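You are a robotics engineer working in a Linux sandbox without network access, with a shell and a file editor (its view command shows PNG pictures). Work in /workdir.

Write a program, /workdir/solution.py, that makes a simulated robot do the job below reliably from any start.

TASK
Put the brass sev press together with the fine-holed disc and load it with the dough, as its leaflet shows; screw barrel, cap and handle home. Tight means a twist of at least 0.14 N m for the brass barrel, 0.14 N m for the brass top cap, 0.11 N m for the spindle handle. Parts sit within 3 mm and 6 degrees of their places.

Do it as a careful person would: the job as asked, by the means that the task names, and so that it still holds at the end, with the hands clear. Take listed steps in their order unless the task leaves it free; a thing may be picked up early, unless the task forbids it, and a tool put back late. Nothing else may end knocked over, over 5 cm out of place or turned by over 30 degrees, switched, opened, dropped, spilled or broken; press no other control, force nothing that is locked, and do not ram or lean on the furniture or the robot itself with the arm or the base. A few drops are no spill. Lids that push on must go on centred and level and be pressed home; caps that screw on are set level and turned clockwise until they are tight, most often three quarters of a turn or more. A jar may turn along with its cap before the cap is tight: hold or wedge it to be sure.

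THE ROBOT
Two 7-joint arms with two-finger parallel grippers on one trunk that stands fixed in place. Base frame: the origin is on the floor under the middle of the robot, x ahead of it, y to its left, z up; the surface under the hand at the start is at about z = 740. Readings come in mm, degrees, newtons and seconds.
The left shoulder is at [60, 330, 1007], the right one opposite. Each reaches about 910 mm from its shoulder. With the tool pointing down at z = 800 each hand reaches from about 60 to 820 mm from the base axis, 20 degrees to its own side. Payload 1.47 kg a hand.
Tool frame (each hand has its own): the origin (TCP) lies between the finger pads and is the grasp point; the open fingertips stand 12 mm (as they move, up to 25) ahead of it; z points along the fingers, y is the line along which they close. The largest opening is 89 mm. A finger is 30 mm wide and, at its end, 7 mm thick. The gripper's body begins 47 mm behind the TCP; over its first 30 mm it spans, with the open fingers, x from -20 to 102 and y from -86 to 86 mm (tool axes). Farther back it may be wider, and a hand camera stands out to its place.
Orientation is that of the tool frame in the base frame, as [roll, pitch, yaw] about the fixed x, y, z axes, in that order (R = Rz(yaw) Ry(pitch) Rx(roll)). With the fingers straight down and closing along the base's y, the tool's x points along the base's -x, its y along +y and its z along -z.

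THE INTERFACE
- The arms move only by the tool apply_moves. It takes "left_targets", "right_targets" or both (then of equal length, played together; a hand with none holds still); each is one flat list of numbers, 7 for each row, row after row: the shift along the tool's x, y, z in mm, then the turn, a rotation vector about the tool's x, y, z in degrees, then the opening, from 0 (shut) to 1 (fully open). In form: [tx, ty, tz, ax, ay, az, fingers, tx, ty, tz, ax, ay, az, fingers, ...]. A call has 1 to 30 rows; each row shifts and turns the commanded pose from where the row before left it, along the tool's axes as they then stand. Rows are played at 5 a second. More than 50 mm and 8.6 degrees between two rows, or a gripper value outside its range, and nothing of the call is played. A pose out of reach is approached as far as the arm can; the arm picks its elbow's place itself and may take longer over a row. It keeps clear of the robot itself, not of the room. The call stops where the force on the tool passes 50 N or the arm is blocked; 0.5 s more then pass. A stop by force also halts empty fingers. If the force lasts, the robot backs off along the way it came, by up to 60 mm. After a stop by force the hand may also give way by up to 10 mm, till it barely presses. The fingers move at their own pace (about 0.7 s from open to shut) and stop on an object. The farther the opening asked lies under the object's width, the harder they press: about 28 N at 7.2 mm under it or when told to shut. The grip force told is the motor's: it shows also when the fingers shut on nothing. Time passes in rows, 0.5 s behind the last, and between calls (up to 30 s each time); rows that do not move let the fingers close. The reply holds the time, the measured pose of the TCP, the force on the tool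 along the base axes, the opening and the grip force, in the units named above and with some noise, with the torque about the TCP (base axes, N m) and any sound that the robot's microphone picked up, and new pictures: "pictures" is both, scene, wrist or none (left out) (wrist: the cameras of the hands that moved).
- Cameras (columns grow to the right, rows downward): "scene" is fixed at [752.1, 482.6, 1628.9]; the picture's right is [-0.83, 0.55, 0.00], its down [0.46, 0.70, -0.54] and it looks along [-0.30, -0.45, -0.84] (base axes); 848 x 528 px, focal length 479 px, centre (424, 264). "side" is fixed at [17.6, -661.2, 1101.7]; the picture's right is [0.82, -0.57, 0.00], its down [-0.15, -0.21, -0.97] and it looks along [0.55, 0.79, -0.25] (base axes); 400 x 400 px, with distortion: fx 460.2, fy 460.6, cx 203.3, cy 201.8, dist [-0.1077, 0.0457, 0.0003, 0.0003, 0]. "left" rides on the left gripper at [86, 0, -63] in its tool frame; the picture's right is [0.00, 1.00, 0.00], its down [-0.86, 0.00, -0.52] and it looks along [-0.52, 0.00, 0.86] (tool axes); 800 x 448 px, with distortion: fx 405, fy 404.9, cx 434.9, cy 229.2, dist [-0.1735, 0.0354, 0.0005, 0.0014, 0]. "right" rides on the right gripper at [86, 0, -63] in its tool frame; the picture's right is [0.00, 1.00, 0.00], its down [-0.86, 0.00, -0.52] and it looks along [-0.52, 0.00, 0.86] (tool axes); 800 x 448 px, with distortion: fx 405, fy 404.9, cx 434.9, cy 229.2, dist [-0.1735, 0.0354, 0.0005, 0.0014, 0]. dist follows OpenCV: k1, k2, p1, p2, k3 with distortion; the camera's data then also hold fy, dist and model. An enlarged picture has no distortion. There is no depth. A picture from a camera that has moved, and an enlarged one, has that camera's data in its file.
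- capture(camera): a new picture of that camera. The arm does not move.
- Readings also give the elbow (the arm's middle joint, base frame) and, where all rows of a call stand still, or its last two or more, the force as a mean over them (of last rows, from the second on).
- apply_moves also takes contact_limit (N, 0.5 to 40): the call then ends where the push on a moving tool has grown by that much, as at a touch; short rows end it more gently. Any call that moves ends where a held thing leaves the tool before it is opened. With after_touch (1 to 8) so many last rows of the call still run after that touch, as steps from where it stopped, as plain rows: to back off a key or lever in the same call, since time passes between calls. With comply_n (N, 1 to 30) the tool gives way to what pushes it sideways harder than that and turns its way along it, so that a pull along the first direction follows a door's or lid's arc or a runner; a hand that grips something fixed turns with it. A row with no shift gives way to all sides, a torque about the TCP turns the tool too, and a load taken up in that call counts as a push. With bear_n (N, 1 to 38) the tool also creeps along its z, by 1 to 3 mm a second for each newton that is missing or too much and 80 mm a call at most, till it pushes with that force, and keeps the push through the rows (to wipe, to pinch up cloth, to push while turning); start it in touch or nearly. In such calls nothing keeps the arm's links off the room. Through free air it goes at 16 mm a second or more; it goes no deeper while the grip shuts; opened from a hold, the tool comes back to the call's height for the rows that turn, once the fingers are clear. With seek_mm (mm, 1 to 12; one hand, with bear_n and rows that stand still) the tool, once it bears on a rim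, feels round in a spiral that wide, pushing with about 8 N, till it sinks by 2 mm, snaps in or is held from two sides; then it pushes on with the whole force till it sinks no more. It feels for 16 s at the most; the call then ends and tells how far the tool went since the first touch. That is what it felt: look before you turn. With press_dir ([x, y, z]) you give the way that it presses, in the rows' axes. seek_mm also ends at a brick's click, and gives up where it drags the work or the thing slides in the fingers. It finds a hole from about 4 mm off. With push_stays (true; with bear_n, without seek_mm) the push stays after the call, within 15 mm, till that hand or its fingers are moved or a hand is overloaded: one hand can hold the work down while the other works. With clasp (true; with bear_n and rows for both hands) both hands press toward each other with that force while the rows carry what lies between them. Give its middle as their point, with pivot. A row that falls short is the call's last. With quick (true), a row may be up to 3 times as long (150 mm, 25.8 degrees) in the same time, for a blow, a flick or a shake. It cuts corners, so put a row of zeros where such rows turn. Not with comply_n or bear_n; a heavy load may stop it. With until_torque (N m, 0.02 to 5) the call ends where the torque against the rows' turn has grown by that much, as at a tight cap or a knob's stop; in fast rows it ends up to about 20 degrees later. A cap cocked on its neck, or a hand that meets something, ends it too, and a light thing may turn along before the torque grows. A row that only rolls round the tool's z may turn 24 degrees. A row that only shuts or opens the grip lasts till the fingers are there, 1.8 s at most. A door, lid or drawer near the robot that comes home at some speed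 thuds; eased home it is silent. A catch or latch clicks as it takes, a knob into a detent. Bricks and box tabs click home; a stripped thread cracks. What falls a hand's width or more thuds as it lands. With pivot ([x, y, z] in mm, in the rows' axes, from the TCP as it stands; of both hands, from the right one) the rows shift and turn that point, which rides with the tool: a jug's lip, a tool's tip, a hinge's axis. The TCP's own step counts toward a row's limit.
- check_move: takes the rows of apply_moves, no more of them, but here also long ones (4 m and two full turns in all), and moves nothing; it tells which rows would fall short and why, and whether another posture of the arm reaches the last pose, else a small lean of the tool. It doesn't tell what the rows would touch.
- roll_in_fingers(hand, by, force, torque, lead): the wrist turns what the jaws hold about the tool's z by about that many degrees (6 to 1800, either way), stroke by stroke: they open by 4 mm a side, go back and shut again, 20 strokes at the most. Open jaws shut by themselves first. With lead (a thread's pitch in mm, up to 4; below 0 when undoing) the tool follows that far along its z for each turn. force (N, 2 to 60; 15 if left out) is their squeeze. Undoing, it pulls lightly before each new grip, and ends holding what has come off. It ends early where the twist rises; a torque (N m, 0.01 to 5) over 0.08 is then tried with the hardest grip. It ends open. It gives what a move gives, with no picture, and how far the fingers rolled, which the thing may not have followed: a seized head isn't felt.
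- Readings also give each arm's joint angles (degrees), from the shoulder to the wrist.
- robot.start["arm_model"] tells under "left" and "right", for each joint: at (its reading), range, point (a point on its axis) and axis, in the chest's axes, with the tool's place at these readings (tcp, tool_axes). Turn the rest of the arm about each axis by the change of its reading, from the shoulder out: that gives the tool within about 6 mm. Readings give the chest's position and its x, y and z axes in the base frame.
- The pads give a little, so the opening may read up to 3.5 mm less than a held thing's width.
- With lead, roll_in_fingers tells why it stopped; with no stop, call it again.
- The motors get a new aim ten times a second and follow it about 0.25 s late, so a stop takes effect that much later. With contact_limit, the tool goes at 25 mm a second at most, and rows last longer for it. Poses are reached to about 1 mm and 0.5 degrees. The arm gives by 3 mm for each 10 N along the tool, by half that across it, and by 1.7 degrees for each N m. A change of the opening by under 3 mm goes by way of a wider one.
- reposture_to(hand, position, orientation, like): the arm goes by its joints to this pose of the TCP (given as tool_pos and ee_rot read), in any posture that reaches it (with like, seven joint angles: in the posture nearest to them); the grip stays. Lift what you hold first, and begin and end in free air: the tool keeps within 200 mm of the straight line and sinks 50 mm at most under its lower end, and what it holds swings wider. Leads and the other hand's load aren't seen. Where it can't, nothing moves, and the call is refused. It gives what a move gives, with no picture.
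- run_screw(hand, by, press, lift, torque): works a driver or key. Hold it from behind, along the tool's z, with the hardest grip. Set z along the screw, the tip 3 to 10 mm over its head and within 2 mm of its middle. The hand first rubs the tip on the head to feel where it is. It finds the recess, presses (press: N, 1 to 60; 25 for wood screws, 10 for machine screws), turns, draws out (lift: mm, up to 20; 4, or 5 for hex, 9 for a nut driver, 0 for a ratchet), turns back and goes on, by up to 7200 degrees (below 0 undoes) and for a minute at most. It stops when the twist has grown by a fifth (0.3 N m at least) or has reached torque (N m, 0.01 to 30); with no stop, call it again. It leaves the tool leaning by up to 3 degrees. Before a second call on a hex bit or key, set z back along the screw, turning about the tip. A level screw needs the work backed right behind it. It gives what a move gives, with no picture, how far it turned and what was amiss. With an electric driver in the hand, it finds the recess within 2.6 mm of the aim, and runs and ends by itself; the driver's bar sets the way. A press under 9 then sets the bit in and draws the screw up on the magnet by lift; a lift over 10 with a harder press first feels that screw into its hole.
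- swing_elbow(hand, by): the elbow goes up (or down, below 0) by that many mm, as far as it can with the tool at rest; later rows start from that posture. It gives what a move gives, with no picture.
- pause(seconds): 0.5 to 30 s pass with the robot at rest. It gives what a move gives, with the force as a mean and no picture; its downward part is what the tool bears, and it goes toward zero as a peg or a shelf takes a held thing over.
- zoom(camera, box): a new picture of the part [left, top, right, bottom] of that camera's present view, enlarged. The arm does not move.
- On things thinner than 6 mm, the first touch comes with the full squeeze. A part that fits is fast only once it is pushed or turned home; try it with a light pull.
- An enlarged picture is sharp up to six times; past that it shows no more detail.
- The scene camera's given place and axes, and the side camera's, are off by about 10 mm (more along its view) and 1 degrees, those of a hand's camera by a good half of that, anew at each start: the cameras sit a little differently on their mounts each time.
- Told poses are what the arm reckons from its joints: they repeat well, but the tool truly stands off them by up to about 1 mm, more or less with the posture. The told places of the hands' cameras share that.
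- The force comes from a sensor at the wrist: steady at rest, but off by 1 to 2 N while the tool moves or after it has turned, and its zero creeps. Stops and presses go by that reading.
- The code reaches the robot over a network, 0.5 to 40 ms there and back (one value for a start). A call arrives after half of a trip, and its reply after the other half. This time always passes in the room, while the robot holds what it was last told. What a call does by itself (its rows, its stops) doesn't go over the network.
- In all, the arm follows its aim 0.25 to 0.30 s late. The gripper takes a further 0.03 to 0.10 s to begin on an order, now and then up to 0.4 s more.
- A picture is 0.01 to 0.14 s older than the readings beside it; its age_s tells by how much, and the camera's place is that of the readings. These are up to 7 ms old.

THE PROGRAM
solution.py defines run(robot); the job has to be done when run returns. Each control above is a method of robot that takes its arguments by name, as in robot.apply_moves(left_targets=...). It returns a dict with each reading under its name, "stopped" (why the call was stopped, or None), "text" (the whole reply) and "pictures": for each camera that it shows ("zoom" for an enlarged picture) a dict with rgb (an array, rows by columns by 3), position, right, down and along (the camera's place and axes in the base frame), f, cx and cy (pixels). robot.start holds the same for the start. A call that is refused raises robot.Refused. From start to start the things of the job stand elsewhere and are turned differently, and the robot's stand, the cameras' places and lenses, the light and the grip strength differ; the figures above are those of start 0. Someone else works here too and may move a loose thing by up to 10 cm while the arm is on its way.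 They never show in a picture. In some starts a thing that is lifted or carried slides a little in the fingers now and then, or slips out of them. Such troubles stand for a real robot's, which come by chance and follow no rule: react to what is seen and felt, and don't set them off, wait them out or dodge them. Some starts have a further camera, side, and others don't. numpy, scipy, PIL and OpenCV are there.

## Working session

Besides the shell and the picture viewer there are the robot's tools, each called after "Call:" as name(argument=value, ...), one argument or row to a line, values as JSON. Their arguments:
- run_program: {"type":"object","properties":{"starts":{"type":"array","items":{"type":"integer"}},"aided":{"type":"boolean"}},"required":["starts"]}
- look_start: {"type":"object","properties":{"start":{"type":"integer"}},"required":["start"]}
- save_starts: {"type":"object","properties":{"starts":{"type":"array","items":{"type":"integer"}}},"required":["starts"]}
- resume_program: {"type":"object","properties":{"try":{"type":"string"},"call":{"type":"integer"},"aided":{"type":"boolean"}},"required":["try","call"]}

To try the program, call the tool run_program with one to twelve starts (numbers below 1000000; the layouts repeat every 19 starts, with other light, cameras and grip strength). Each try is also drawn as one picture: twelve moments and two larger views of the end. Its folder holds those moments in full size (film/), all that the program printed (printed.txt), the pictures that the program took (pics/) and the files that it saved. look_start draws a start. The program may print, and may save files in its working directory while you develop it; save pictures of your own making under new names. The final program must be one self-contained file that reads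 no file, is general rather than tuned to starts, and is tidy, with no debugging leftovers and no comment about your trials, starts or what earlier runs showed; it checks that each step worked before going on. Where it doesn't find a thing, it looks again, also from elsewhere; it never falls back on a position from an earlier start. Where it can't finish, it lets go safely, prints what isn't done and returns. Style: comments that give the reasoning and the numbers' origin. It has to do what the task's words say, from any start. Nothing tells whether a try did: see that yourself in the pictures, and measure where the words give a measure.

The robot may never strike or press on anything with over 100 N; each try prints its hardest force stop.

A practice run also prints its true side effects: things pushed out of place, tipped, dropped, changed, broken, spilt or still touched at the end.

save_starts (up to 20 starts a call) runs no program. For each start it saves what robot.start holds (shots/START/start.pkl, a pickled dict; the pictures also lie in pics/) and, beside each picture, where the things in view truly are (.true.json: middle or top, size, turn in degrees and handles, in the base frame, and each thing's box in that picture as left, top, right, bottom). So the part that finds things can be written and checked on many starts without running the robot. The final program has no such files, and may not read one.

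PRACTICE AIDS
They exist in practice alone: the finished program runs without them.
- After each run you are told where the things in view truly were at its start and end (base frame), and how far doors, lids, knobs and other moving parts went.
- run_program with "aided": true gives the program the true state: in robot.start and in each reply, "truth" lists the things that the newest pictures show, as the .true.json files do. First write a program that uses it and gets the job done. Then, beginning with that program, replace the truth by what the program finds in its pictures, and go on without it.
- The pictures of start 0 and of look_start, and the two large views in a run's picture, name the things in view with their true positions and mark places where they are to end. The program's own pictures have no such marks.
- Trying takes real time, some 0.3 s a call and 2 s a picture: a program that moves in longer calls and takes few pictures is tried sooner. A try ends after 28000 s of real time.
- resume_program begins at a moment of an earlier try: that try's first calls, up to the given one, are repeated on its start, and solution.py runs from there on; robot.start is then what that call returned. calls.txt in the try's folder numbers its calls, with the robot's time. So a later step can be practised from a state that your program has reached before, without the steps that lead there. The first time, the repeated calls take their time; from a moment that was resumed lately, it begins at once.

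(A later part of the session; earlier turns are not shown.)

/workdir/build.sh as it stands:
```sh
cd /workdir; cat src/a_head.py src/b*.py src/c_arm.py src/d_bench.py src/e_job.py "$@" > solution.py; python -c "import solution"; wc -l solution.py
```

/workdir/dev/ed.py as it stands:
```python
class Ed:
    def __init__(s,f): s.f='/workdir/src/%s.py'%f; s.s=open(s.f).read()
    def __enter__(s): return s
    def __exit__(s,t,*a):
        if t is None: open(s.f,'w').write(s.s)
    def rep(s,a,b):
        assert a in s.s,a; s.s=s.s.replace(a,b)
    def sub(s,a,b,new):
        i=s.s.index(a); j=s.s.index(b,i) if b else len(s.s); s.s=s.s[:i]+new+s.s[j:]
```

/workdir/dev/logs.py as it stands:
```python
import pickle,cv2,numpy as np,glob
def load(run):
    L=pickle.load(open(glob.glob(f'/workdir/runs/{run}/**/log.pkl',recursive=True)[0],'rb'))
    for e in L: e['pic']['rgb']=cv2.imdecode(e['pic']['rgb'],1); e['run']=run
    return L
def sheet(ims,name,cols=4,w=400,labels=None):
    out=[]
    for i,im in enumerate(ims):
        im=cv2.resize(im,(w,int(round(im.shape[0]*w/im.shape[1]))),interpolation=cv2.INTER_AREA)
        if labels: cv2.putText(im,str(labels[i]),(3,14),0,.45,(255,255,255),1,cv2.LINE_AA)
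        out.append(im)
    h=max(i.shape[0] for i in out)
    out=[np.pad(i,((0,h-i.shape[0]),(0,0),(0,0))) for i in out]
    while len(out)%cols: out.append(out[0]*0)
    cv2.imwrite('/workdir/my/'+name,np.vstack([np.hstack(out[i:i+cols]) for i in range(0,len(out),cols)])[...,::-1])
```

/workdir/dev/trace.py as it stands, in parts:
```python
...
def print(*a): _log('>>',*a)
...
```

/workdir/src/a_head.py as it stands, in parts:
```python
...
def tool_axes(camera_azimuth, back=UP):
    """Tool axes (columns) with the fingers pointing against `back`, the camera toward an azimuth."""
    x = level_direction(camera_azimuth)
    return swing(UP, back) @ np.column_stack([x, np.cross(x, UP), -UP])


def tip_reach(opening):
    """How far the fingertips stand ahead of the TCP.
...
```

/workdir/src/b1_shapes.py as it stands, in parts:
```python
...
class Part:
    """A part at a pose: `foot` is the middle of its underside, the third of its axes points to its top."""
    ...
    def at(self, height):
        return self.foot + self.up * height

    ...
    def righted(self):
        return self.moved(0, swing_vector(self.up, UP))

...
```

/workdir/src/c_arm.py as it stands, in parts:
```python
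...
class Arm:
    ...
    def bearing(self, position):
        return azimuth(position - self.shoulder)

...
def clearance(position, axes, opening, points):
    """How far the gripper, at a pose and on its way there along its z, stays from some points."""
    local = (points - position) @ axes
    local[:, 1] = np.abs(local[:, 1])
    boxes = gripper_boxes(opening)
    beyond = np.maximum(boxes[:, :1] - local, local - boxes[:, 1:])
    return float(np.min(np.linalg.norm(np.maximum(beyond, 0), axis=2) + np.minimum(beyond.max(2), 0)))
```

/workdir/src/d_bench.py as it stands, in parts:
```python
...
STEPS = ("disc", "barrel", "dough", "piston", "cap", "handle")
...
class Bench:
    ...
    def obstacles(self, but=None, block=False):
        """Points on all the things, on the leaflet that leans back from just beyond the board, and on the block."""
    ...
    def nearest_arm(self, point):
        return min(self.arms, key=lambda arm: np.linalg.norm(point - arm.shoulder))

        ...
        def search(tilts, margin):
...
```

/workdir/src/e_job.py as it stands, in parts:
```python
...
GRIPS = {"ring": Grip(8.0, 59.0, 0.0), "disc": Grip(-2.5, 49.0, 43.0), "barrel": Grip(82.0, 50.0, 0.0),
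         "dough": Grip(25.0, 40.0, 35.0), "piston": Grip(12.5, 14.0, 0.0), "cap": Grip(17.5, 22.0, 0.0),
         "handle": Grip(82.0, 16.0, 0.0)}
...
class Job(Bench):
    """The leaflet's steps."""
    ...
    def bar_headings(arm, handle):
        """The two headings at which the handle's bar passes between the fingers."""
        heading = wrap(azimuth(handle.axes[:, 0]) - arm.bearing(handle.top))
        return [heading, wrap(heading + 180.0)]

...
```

```bash
cd /workdir; cat src/a_head.py; cat dev/trace.py dev/quit.py; cat sum.sh; cat dev/mkresume.py; grep -n "install\|Trouble\|pick\|approach" runs/041_start142/trace.txt | head -40
```

```text
"""Puts the brass sev press together and loads it with the dough.

The leaflet's order is: foot ring, fine-holed disc, barrel, dough, piston, cap,
spindle handle. The press is built where its foot ring stands.

Every part is a turned shape, so it is found by fitting that shape's outline to
the edges in a hand camera's picture. The fits leave as little as half a
millimetre of room, so each camera is first calibrated on the foot ring, and a
held part and its seat are measured in one picture just before they meet.

The ring stands loose. It is kept from turning along by pressing the press onto
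the wooden block while a part is screwed in.
"""

from collections import Counter, namedtuple
from contextlib import suppress
from itertools import product

import cv2
import numpy as np
from scipy.optimize import least_squares
from scipy.spatial import KDTree
from scipy.spatial.transform import Rotation

UP = np.array([0.0, 0.0, 1.0])
LEVEL = np.array([1.0, 1.0, 0.0])
FULL_OPENING = 89.0

# The table's height is the stated one; the board on it is 10 mm thick, and the
# wooden block under the foot ring another 14 mm.
TABLE_TOP = 740.0
BOARD_TOP = TABLE_TOP + 10.0
BLOCK_TOP = BOARD_TOP + 14.0
# With the TCP this high the fingertips pass 15 mm over the capped press and all loose things.
TRAVEL_HEIGHT = BLOCK_TOP + 160.0
# From here a hand's camera sees the whole depth of the board.
SURVEY_HEIGHT = BOARD_TOP + 280.0


class Trouble(Exception):
    """A step did not go as planned; the message says what was seen or felt."""


def unit(v):
    v = np.asarray(v, float)
    return v / np.maximum(np.linalg.norm(v, axis=-1, keepdims=True), 1e-9)


def wrap(degrees):
    return (degrees + 180.0) % 360.0 - 180.0


def azimuth(v):
    return float(np.degrees(np.arctan2(v[1], v[0])))


def level_direction(degrees):
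    return np.array([np.cos(np.radians(degrees)), np.sin(np.radians(degrees)), 0.0])


def at_height(point, height):
    return np.array([point[0], point[1], height])


def angle_between(a, b):
    return float(np.degrees(np.arccos(np.clip(unit(a) @ unit(b), -1.0, 1.0))))


def rotation(vector):
    return Rotation.from_rotvec(vector, degrees=True).as_matrix()


def swing_vector(a, b):
    """The smallest rotation that takes direction a to direction b."""
    return unit(np.cross(a, b)) * angle_between(a, b)


def swing(a, b):
    return rotation(swing_vector(a, b))


def leaning(toward, degrees):
    """The upward direction, leant by so many degrees toward an azimuth."""
    return UP * np.cos(np.radians(degrees)) + level_direction(toward) * np.sin(np.radians(degrees))


def spiral(count, step):
    """Level offsets that spread evenly outward from zero, like the seeds of a sunflower."""
    return [level_direction(137.5 * index) * step * np.sqrt(index) for index in range(count)]


def tool_axes(camera_azimuth, back=UP):
    """Tool axes (columns) with the fingers pointing against `back`, the camera toward an azimuth."""
    x = level_direction(camera_azimuth)
    return swing(UP, back) @ np.column_stack([x, np.cross(x, UP), -UP])


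def tip_reach(opening):
    """How far the fingertips stand ahead of the TCP.

    The fingers ride on 55 mm parallel links, which gives the stated 12 mm when
    they are open and 25 mm when they are nearly shut.
    """
    return float(np.sqrt(55.0 ** 2 - (opening / 2 - 9.0) ** 2) - 30.0)



# ---- development tracing (not part of the final program) ----
import pickle as _pk, time as _time, traceback as _tb, builtins as _bi
_T=[]; _TR={}; _N=[0]; _J=[None]; _V=[]
_KEY=dict(disc='fine',handle='spindle')
def _f(x):
    if isinstance(x,Part): return '%s%s t%.0f s%.2f%s'%(x.name,_f(x.foot),x.tilt,x.support,_err(x))
    if isinstance(x,np.ndarray): return '['+','.join('%.1f'%v for v in x.ravel())+']'
    if isinstance(x,float): return '%.2f'%x
    if isinstance(x,(list,tuple)): return '('+' '.join(map(_f,x))+')'
    if isinstance(x,(View,Arm)): return ''
    return str(x)
def _err(p):
    t=[t for k,t in _TR.items() if _KEY.get(p.name,p.name) in k]
    return ' e'+_f(p.middle-t[0]['centre']) if t else ''
def _log(*a): _log2(*a); open('trace.txt','a').write(_T[-1]+'\n')
def _log2(*a): _T.append('%d %.0fs '%(_N[0],_J[0].rig.readings['clock'] if _J[0] else 0)+' '.join(map(_f,a)))
def print(*a): _log('>>',*a)
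_call=Rig.call
def _c(self,control,**k):
    _N[0]+=1
    try: r=_call(self,control,**k)
    except Trouble as t: _log('>> REFUSED',str(t)[:150]); raise
    if control=='reposture_to': _log('reposture',r[k['hand']+'_joint angles'],np.array(r[k['hand']+'_tool_pos'])-k['position'],r['stopped'])
    for t in r.get('truth',[]): _TR[t['name']]=t
    if r.get('pictures') and _J[0] and _J[0].arm:
        a=_J[0].arm; _V.append(dict(n=_N[0],position=a.position,axes=a.axes,width=a.width,mount=a.mount.copy(),pic={k:v for k,v in list(r['pictures'].values())[0].items() if k!='rgb'}))
    if 'sound' in r.get('text','') or r.get('sound'): _log('SOUND',r.get('sound') or [l for l in r['text'].split('\n') if 'sound' in l])
    return r
Rig.call=_c
_S={}
def _state(j): return dict(loose={k:(p.foot,p.axes) for k,p in j.loose.items()},others=[(p.name,p.foot) for p in j.others],base=j.base,block=j.block,blue=j.board.blue.copy(),bare=j.board.bare.copy(),built=list(j.built),mounts=[a.mount for a in j.arms],arm=j.arms.index(j.arm),board=(j.board.middle,j.board.sides,j.board.half_size),opening=j.arm.opening,in_hand=j.in_hand and (j.in_hand.name,j.in_hand.foot,j.in_hand.axes))
def _wrap(cls,name,show=None,save=False):
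    fn=getattr(cls,name)
    def w(self,*a,**k):
        if isinstance(self,Job): _J[0]=self
        if save: _S[_N[0]]=_state(self); _log('--',name,*a)
        r=fn(self,*a,**k)
        if show: _log(name,*show(self,r,*a))
        return r
    setattr(cls,name,w)
_R=[]
_rec=recognise
def recognise(view,guess,reach,lean=0.0,others=()):
    p=_rec(view,guess,reach,lean,others); _R.append((_N[0],(guess.name,guess.foot,guess.axes),reach,lean,[(o.name,o.foot,o.axes) for o in others],(p.name,p.foot,p.axes)))
    _log('  rec',p); return p
_wrap(Job,'build')
_wrap(Job,'calibrate',lambda s,r:(s.arm.side,s.arm.mount,s.at_home('ring')))
_wrap(Job,'survey',lambda s,r,a:(['%s:%.2f'%(k,p.support) for k,p in s.loose.items()],[o.name for o in s.others]))
for _n in('install','bring_to_press','screw_home','pick_fallen','put_down','search_for'):
    if hasattr(Job,_n): _wrap(Job,_n,save=True)
_wrap(Job,'close_on',lambda s,r,*p:(s.arm.side,s.arm.width,s.in_hand.foot,'w%.0f'%s.arm.wrist))
_wrap(Job,'measure_fit',lambda s,r:(r,s.in_hand.foot,s.at_home('ring')))
_wrap(Job,'lower_into',lambda s,r,m,d:(r,s.arm.position,d))
_wrap(Job,'inspect',lambda s,r,n:(r,))
_wrap(Arm,'twist',lambda s,r,*a:(r,s.position,'w%.0f'%s.wrist,s.reading('force'),float(s.reading('moment')[2])))
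for _n in('move',): _wrap(Arm,_n,lambda s,r,*a:(s.side[0],s.position.round(),'lean%.0f h%.0f'%(angle_between(s.back,UP),s.heading),'elbow%.0f'%s.reading('elbow')[2],str(s.reading('joint angles').round().astype(int).tolist())))
_run=run
def run(robot):
    t0=_time.process_time()
    try: _run(robot)
    except Exception: _log('>> CRASH',_tb.format_exc()[-900:])
    _log('>> cpu %.0f'%(_time.process_time()-t0))
    open('trace.txt','w').write('\n'.join(_T)+'\n'); _pk.dump(dict(start={k:({c:dict(p,rgb=p['rgb'].shape) for c,p in v.items()} if k=='pictures' else v) for k,v in robot.start.items()},views=_V,states=_S,recs=_R),open('trace.pkl','wb'))

# ---- development only: ends after the first vain search ----
_sf=Job.search_for
_SN=[0]
def _search(self,name):
    t=self.rig.readings['clock']
    try: _sf(self,name)
    except Trouble: raise KeyError('search')
    _SN[0]+=self.rig.readings['clock']-t
    if _SN[0]>330: raise KeyError('long search')
Job.search_for=_search
for d in /workdir/runs/$1_*; do echo == $(basename $d); grep -E ">>|survey${2:+|$2}" -A0 --no-group-separator $d/trace.txt | cut -c1-${3:-150}; grep -A14 CRASH $d/trace.txt; done
# python dev/mkresume.py RUN CALL -> dev/resume.py (restores the Job's knowledge at that call)
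import sys,pickle,base64,zlib,glob,re
run,n=sys.argv[1],int(sys.argv[2]); d=glob.glob('/workdir/runs/'+run)[0]; t=pickle.load(open(d+'/trace.pkl','rb'))
start=t.get('start')
if start is None:
    start=pickle.load(open('/workdir/shots/%s/start.pkl'%re.search(r'start(\d+)',d)[1],'rb')); start['pictures']={c:dict(p,rgb=p['rgb'].shape) for c,p in start['pictures'].items()}
k=max(k for k in t['states'] if k<=n); print('state of call',k)
blob=base64.b64encode(zlib.compress(pickle.dumps((start,t['states'][k],n)))).decode()
open('/workdir/dev/resume.py','w').write('''

# ---- development only: resume ----
import base64 as _b64, zlib as _zl
_start,_st,_N[0]=_pk.loads(_zl.decompress(_b64.b64decode("%s")))
class _Proxy:
    def __init__(s,r):
        s._r=r; s.start={**_start,'pictures':{c:dict(p,rgb=np.zeros(p['rgb'],np.uint8)) for c,p in _start['pictures'].items()}}
    def __getattr__(s,k): return getattr(s._r,k)
def _restore(j):
    _J[0]=j; j.arm=j.arms[_st['arm']]; j.rig.call('pause',seconds=0.5)
    j.loose={k:Part(k,*v) for k,v in _st['loose'].items()}; j.others=[Part(*o) for o in _st['others']]
    j.base,j.block,j.built=_st['base'],_st.get('block',_st['base']),_st['built']
    for a,m in zip(j.arms,_st['mounts']): a.mount=m
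    j.board.middle,j.board.sides,j.board.half_size=_st['board']; j.board.blue,j.board.bare=_st.get('blue',j.board.blue),_st.get('bare',j.board.bare)
    j.arm.opening=_st['opening']; j.in_hand=_st['in_hand'] and Part(*_st['in_hand'])
def _go(j):
    if j.in_hand:
        j.free_hand(False); _si=Job.set_in; Job.set_in=lambda s,n,retry: _si(s,n,True)
    for name in STEPS:
        if name not in j.built:
            j.install(name)
            if name==_LAST: break
_LAST=%r
def _build(j): _restore(j); _go(j)
Job.build=_build
_run2=run
def run(robot): _run2(_Proxy(robot))
'''%(blob,sys.argv[3] if len(sys.argv)>3 else 'handle'))
46:60 87s -- install disc
60:80 122s -- install barrel
96:134 206s -- install dough
117:161 254s >> Trouble with the dough: the hand touched something on its way down to the dough.
136:187 293s >> Trouble with the dough: the hand touched something on its way down to the dough.
156:214 334s >> Trouble with the dough: the hand touched something on its way down to the dough.
176:241 374s >> Trouble with the dough: the hand touched something on its way down to the dough.
```

```bash
cd /workdir; cat src/b1_shapes.py; cat dev/tr.py
```

```text
# ----------------------------------------------------------------------------
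# The parts' shapes
# ----------------------------------------------------------------------------

EDGE_SPACING = 2.5      # mm between the points sampled on an edge


class Lathe:
    """A body of revolution, from its profile of (radius, height) points, outer wall upward.

    `faint` lists the corners that show no clear edge, `soft` the rounded ones, which
    show only where they form the silhouette.
    """

    CELLS = 10      # cells per mm in the map of the cross-section

    def __init__(self, profile, faint=(), soft=()):
        self.profile = np.array(profile, float)
        cells = np.round((self.profile + 1.0) * self.CELLS).astype(np.int32)
        cells[self.profile[:, 0] == 0, 0] = 0
        section = cv2.fillPoly(np.zeros(cells.max(0)[::-1] + self.CELLS, np.uint8), [cells], 1)
        # Shaved by 0.3 mm so that a body doesn't hide its own outline.
        self.section = cv2.erode(section, np.ones((7, 7), np.uint8)) > 0
        corners, outward = (np.array(items) for items in zip(*[
            (corner, level_direction(angle)) for corner, (radius, _) in enumerate(self.profile)
            if radius and corner not in faint
            for angle in np.linspace(0, 360, int(2 * np.pi * radius / EDGE_SPACING) + 12, endpoint=False)]))
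        self.skin = outward * self.profile[corners, :1] + UP * self.profile[corners, 1:]
        self.soft = np.isin(corners, soft)
        # The normals of the two faces that meet at each of these points.
        faces = unit(np.roll(self.profile, -1, axis=0) - self.profile)[np.array([corners - 1, corners])]
        self.normals = outward * faces[..., 1:] - UP * faces[..., :1]

    def outline(self, eye):
        """Points and tangents on the circular edges and on the silhouette, as seen from an eye."""
        inner = np.all(np.sum(self.normals * (eye - self.skin), axis=2) > 0, axis=0)
        edges = self.skin[~(self.soft & inner)]
        points, tangents = [edges], [unit(np.cross(UP, edges))]
        for (radius, low), (_, high) in zip(self.profile, self.profile[1:]):
            if high - low > 4.0 and np.hypot(*eye[:2]) > radius:
                heights = np.arange(low + 1.0, high - 0.9, EDGE_SPACING)
                spread = np.degrees(np.arccos(radius / np.hypot(*eye[:2])))
                for side in (-spread, spread):
                    points.append(level_direction(azimuth(eye) + side) * radius + np.outer(heights, UP))
                    tangents.append(np.tile(UP, (len(heights), 1)))
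        return np.vstack(points), np.vstack(tangents)

    def contains(self, points):
        rows, columns = self.section.shape
        column = np.clip((np.hypot(points[..., 0], points[..., 1]) + 1.0) * self.CELLS, 0, columns - 1)
        row = np.clip((points[..., 2] + 1.0) * self.CELLS, 0, rows - 1)
        return self.section[row.astype(int), column.astype(int)]


class Bar:
    """A bar with rounded edges that lies along x at some height."""

    def __init__(self, height, size, rounding):
        self.middle = UP * height
        self.core = np.array(size) / 2 - rounding
        self.rounding = rounding
        ball = np.array([leaning(side, tilt) for tilt in range(9, 180, 18) for side in range(9, 360, 18)])
        self.skin = self.middle + np.sign(ball) * self.core + ball * rounding

    def outline(self, eye):
        """Points and tangents on the silhouette, as seen from an eye."""
        rays = (self.skin - eye) @ swing(UP, self.middle - eye)
        hull = cv2.convexHull(np.float32(rays[:, :2] / rays[:, 2:]), returnPoints=False).ravel()
        loop = self.skin[np.append(hull, hull[0])]
        sides = np.diff(loop, axis=0)
        lengths = np.append(0.0, np.cumsum(np.linalg.norm(sides, axis=1)))
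        steps = np.arange(0.0, lengths[-1], EDGE_SPACING / 2)
        side = np.searchsorted(lengths, steps, side="right") - 1
        tangents = unit(sides[side])
        return loop[side] + tangents * (steps - lengths[side])[:, None], tangents

    def contains(self, points):
        beyond = np.maximum(np.abs(points - self.middle) - self.core, 0.0)
        return np.linalg.norm(beyond, axis=-1) < self.rounding - 0.4


# Sizes in mm, as measured on the parts. Each stands on height 0, the way up that
# the leaflet shows.
SHAPES = {
    "ring": [Lathe([(18, 0), (29.55, 0), (29.55, 22), (26.7, 22), (26.7, 20.8), (25.5, 20.8), (25.5, 8), (18, 8)],
                   faint=[4])],
    "disc": [Lathe([(0, 0), (24.55, 0), (24.55, 1.5), (0, 1.5)])],
    "barrel": [Lathe([(22.3, 0), (25.1, 0), (25.1, 75), (27.75, 75), (27.75, 78.9), (25.1, 78.9),
                      (25.1, 93.8), (22.3, 93.8)], faint=[0, 2])],
    "dough": [Lathe([(0, 0), (16.1, 0), (19.85, 4.3), (19.85, 55.7), (16.1, 60), (0, 60)], soft=[2, 3])],
    "piston": [Lathe([(0, 0), (21.8, 0), (21.8, 6.1), (7.1, 6.1), (7.1, 23.4), (6.1, 24.4), (0, 24.4)])],
    "cap": [Lathe([(25.5, 0), (29.55, 0), (29.55, 16), (11.1, 16), (11.1, 25), (10.05, 26), (6.3, 26),
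                   (5.4, 25), (5.4, 12), (25.5, 12)])],
    "handle": [Lathe([(0, 0), (4.8, 0), (4.8, 83.8), (8, 83.8), (8, 101.9), (6, 104), (0, 104)]),
               Bar(height=94.85, size=(69.8, 12.9, 14.1), rounding=4.2)],
    "stand": [Lathe([(6.8, 0), (22.1, 0), (22.1, 30), (6.8, 30)], faint=[0])],
}


class Part:
    """A part at a pose: `foot` is the middle of its underside, the third of its axes points to its top."""

    def __init__(self, name, foot, axes=np.eye(3)):
        self.name = name
        self.foot = np.array(foot, float)
        self.axes = axes
        self.bodies = SHAPES[name]
        self.radius, self.height = self.bodies[0].profile.max(0)
        self.support = 0.0      # the share of its outline that a picture bore out

    @property
    def up(self):
        return self.axes[:, 2]

    @property
    def tilt(self):
        return angle_between(self.up, UP)

    @property
    def fallen(self):
        """Whether it is tilted farther than a hand can lean with it."""
        return self.tilt > 50.0

    @property
    def middle(self):
        return self.at(self.height / 2)

    @property
    def top(self):
        return self.at(self.height)

    @property
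    def bottom(self):
        """The height of its lowest point."""
        return self.skeleton()[:, 2].min()

    def at(self, height):
        return self.foot + self.up * height

    def skeleton(self):
        """Points on all its edges."""
        return np.vstack([body.skin for body in self.bodies]) @ self.axes.T + self.foot

    def rested(self, level):
        """A copy whose lowest point lies at that height."""
        return self.moved(UP * (level - self.bottom))

    def moved(self, shift, turn=(0, 0, 0)):
        """A copy that is shifted, and turned about its middle by a rotation vector."""
        axes = rotation(turn) @ self.axes
        return Part(self.name, self.middle + shift - axes[:, 2] * self.height / 2, axes)

    def righted(self):
        return self.moved(0, swing_vector(self.up, UP))

    def contains(self, points):
        local = (points - self.foot) @ self.axes
        return np.any([body.contains(local) for body in self.bodies], axis=0)

    def outline(self, view, others=(), stride=1):
        """Points and tangents of the edges that a view should show; with a stride, only some of them."""
        outlines = [body.outline((view.position - self.foot) @ self.axes) for body in self.bodies]
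        points, tangents = (np.vstack(items)[::stride] @ self.axes.T for items in zip(*outlines))
        points += self.foot
        seen = view.shows(points)
        points, tangents = points[seen], tangents[seen]
        # Walks along each line of sight in steps finer than the thinnest wall.
        sight = points[:, None] + unit(view.position - points)[:, None] * np.arange(1.0, 130.0, 2.0)[:, None]
        seen = ~np.any([part.contains(sight).any(1) for part in (self, *others)], axis=0)
        return points[seen], tangents[seen]
# helpers to reload the views of a traced run
import types,json,os
from logs import *
for f in sorted(glob.glob('/workdir/src/[a-e]*.py')): exec(open(f).read())
np.set_printoptions(precision=2,suppress=True,linewidth=170)
class Run:
    def __init__(s,name):
        s.dir=glob.glob('/workdir/runs/'+name)[0]; s.t=pickle.load(open(s.dir+'/trace.pkl','rb'))
        s.pics=sorted([p for p in glob.glob(s.dir+'/pics/*.png') if not os.path.basename(p).startswith('000')],key=lambda p:int(os.path.basename(p).split('_')[0]))
        s.V={v['n']:(v,p) for v,p in zip(s.t['views'],s.pics[len(s.pics)-len(s.t['views']):])}
    def view(s,n):
        v,p=s.V[n]; pic=dict(v['pic'],rgb=cv2.imread(p)[...,::-1])
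        return View(pic,types.SimpleNamespace(**{k:v[k] for k in('position','axes','width','mount')}))
    def recs(s,n): return [(Part(*g),r,l,[Part(*x) for x in o],Part(*p)) for m,g,r,l,o,p in s.t['recs'] if m==n]
def draw(v,parts,up=1):
    im=cv2.resize(v.rgb,None,fx=up,fy=up,interpolation=cv2.INTER_CUBIC)
    for p,c in zip(parts,[(255,0,255),(0,255,0),(0,255,255),(255,0,0)]*9):
        pts,_=p.outline(v,[q for q in parts if q is not p]); uv=(v.project(pts)+.5)*up-.5
        for u in uv: cv2.circle(im,tuple(np.round(u*16).astype(int)),24,c,-1,cv2.LINE_AA,4)
    return im
def show(items,name='s.png',cols=3,w=400):
    ims=[];lab=[]
    for run,n in items:
        r=Run(run); v=r.view(n); R=r.recs(n); ims.append(draw(v,[R[0][4]] if R else [])); lab.append('%s %d'%(run,n))
    sheet(ims,name,cols,w,lab)
def draw_support(v,p,others=(),up=2):
    im=cv2.resize(v.rgb,None,fx=up,fy=up,interpolation=cv2.INTER_CUBIC)
    m=EdgeMatch(v,p,0.5,others)
    for pts,c in ((p.outline(v,others)[0],(255,0,0)),(m.local@p.axes.T+p.foot,(0,255,0))):
        uv=(v.project(pts)+.5)*up-.5
        if c[0]: U=uv
        for u in uv: cv2.circle(im,tuple(np.round(u*16).astype(int)),40,c,-1,cv2.LINE_AA,4)
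    c=(U.min(0)+U.max(0))/2; h=np.ptp(U,axis=0).max()*.56
    return cv2.getRectSubPix(im,(int(2*h),int(2*h)),tuple(c))
```

```bash
cd /workdir; sed -n 90,125p runs/041_start142/trace.txt | cut -c1-170; sed -n 133,142p runs/041_start142/calls.txt | cut -c1-260; ls runs/041_start142/pics | sed -n 50,70p
```

```text
127 197s twist True [535.8,-26.6,878.1] w-86 [0.2,-0.7,1.5] -0.03
129 200s twist False [536.0,-27.0,877.8] w-91 [-3.3,0.2,36.5] 0.38
130 202s twist False [535.6,-28.0,878.0] w-96 [-1.6,-1.0,36.2] 0.35
133 206s move l [536.0,-26.0,886.0] lean1 h-107 elbow1233 [14, 31, 28, 91, -15, 62, -98]
134 206s   rec barrel[536.7,-25.9,776.0] t1 s0.91 e[0.2,-0.4,0.9]
134 206s >> The barrel is home, twisted with 0.39 N m.
134 206s -- install dough
135 207s move l [536.0,-27.0,924.0] lean1 h-107 elbow1240 [14, 29, 28, 88, -14, 67, -99]
137 217s move l [360.0,365.0,1030.0] lean0 h90 elbow1274 [-23, -36, 12, 138, 7, 78, 83]
139 226s move r [529.0,-261.0,924.0] lean0 h100 elbow1296 [41, 4, -33, 120, 3, 57, -102]
140 226s   rec dough[528.6,-262.4,749.5] t0 s0.87 e[0.5,0.6,-0.5]
143 232s move r [529.0,-262.0,924.0] lean0 h100 elbow1296 [44, 4, -36, 120, 3, 56, -102]
145 240s move r [505.0,-98.0,1030.0] lean0 h-117 elbow1295 [53, 5, -26, 101, 2, 74, 116]
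147 240s   rec piston[373.7,-53.3,747.7] t0 s0.98 e[-2.3,2.6,-2.1]
148 240s   rec cap[669.8,-70.1,749.2] t0 s0.97 e[0.9,0.9,-0.8]
149 240s   rec dough[386.1,-72.6,747.0] t10 s0.30 e[-136.5,189.8,-3.5]
150 240s   rec dough[487.9,-2.4,756.4] t9 s0.34 e[-36.3,263.2,6.1]
151 244s move r [505.0,-300.0,1030.0] lean0 h-94 elbow1303 [41, -8, -34, 114, -4, 73, 98]
152 245s reposture (4.40 -6.40 -0.50 113.70 0.00 72.50 93.90) [-0.1,0.6,-0.6] None
154 245s   rec dough[528.5,-260.8,748.8] t0 s0.90 e[0.5,2.0,-1.2]
155 245s   rec handle[574.1,-269.2,751.6] t0 s0.94 e[0.3,0.6,1.6]
155 245s survey (piston:0.98 cap:0.97 dough:0.90 handle:0.94) (disc disc stand)
156 248s move r [360.0,-375.0,1030.0] lean0 h-90 elbow1277 [-2, -35, -5, 138, -3, 77, 93]
157 251s move l [505.0,83.0,1030.0] lean0 h119 elbow1292 [-11, 8, 43, 100, -5, 75, 123]
158 252s reposture (2.00 6.60 28.60 99.50 -3.00 74.70 121.30) [0.0,-0.1,0.4] None
160 254s move l [505.0,286.0,1030.0] lean0 h96 elbow1304 [-10, -6, 15, 113, 2, 73, 94]
161 254s survey (piston:0.98 cap:0.97 dough:0.90 handle:0.94) (disc disc stand)
161 254s >> Trouble with the dough: the hand touched something on its way down to the dough.
164 257s move l [360.0,366.0,1030.0] lean0 h90 elbow1276 [-14, -35, 6, 138, 3, 77, 86]
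166 266s move r [528.0,-261.0,925.0] lean0 h100 elbow1296 [28, 4, -20, 120, 2, 56, -101]
167 266s   rec dough[528.8,-262.6,749.7] t0 s0.87 e[0.7,0.5,-0.3]
170 272s move r [528.0,-262.0,924.0] lean0 h100 elbow1296 [27, 4, -19, 120, 1, 56, -101]
172 280s move r [506.0,-98.0,1030.0] lean0 h-117 elbow1295 [37, 5, -10, 101, 1, 74, 116]
174 280s   rec piston[373.5,-53.3,747.7] t0 s0.98 e[-2.5,2.6,-2.1]
175 280s   rec cap[669.6,-70.0,749.0] t0 s0.97 e[0.7,1.0,-1.0]
176 280s   rec dough[386.0,-72.8,746.9] t10 s0.30 e[-136.6,189.8,-3.6]
133 205.5 s apply_moves
134 205.5 s zoom
135 207.0 s apply_moves
136 213.6 s apply_moves
137 216.9 s apply_moves
138 223.5 s apply_moves
139 225.6 s apply_moves
140 225.6 s zoom
141 227.4 s apply_moves
142 230.5 s apply_moves
046_zoom.png
050_zoom.json
050_zoom.png
053_zoom.json
053_zoom.png
055_zoom.json
055_zoom.png
057_zoom.json
057_zoom.png
060_zoom.json
060_zoom.png
062_zoom.json
062_zoom.png
067_zoom.json
067_zoom.png
071_left.json
071_left.png
073_left.json
073_left.png
077_zoom.json
077_zoom.png
```

```bash
cd /workdir/dev; cat > room.py <<'E'
from tr import *
import re
seen={}
for d in sorted(glob.glob('/workdir/runs/0[34]*_start*')):
    n=int(re.search(r'start(\d+)',d)[1])
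    try: t=pickle.load(open(d+'/trace.pkl','rb'))
    except Exception: continue
    ks=sorted(t['states'])
    if not ks or ks[0]>100 or len(t['states'][ks[0]]['loose'])<6 or 'block' not in t['states'][ks[0]]: continue
    seen[n%19]=(d,t)
print(next(iter(seen.values()))[1]['start']['arm_model']['left']['range'])
for L,(d,t) in sorted(seen.items()):
    st=t['states'][min(t['states'])]
    start={**t['start'],'pictures':{c:dict(p,rgb=np.zeros(p['rgb'],np.uint8)) for c,p in t['start']['pictures'].items()}}
    j=Job(types.SimpleNamespace(start=start))
    j.loose={k:Part(k,*v) for k,v in st['loose'].items()}; j.others=[Part(*o) for o in st['others']]
    j.base,j.block=st['base'],st['block']; j.board.middle,j.board.sides,j.board.half_size=st['board']
    out=[]
    for name in STEPS:
        p=j.loose[name].righted(); j.arm=j.nearest_arm(p.middle); pts=j.obstacles(name)
        tips=GRIPS[name].tips
        r=[]
        for H,up in ((120,0),(150,0))+(((150,12),(150,24)) if name=='dough' else ()):
            pos=p.at(tips+up+tip_reach(GRIPS[name].width))
            hs=range(-H,H+1,10) if name!='handle' else [h for h in j.bar_headings(j.arm,p) if abs(h)<H+10]
            r.append(max(clearance(pos,tool_axes(h+j.arm.bearing(pos)),GRIPS[name].width+22,pts) for h in hs))
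        if r[0]<20: out.append('%s %s'%(name,np.round(r)))
        del j.loose[name]; j.built.append(name)
    print(L,'; '.join(out))
E
python room.py
```

```text
[[-175.0, 175.0], [-116.0, 118.0], [-175.0, 175.0], [-3.0, 181.0], [-175.0, 175.0], [-95.0, 178.0], [-175.0, 175.0]]
0 piston [14. 16.]
1 piston [18. 26.]; cap [ 4. 10.]
2 
3 
4 
5 
6 dough [20. 29. 29. 33.]; piston [12. 12.]
7 disc [18. 24.]; cap [7. 9.]
8 
9 disc [12. 20.]; dough [-9.  6.  8.  8.]; cap [7. 7.]
10 
11 disc [17. 25.]; dough [12. 12. 18. 22.]; piston [13. 21.]; cap [15. 30.]
12 piston [ 2. 15.]
13 disc [16. 23.]
14 dough [11. 25. 32. 39.]
15 
16 piston [9. 9.]
17 
18 
```

```bash
cd /workdir/dev; python - <<'E'
from ed import Ed
with Ed('e_job') as e:
    e.rep("""        headings = range(-120, 121, 10)
        if name == "handle":
            headings = [heading for heading in self.bar_headings(arm, part) if abs(heading) < 130]
""","""        # Joint 7 ends at 175 degrees and may differ from the heading by 20.
        headings = self.bar_headings(arm, part) if name == "handle" else range(-150, 151, 10)
        headings = [heading for heading in headings if abs(heading) <= 150.0]
""")
E
cd /workdir; sh build.sh dev/quit.py dev/trace.py
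```

```text
1821 solution.py
```

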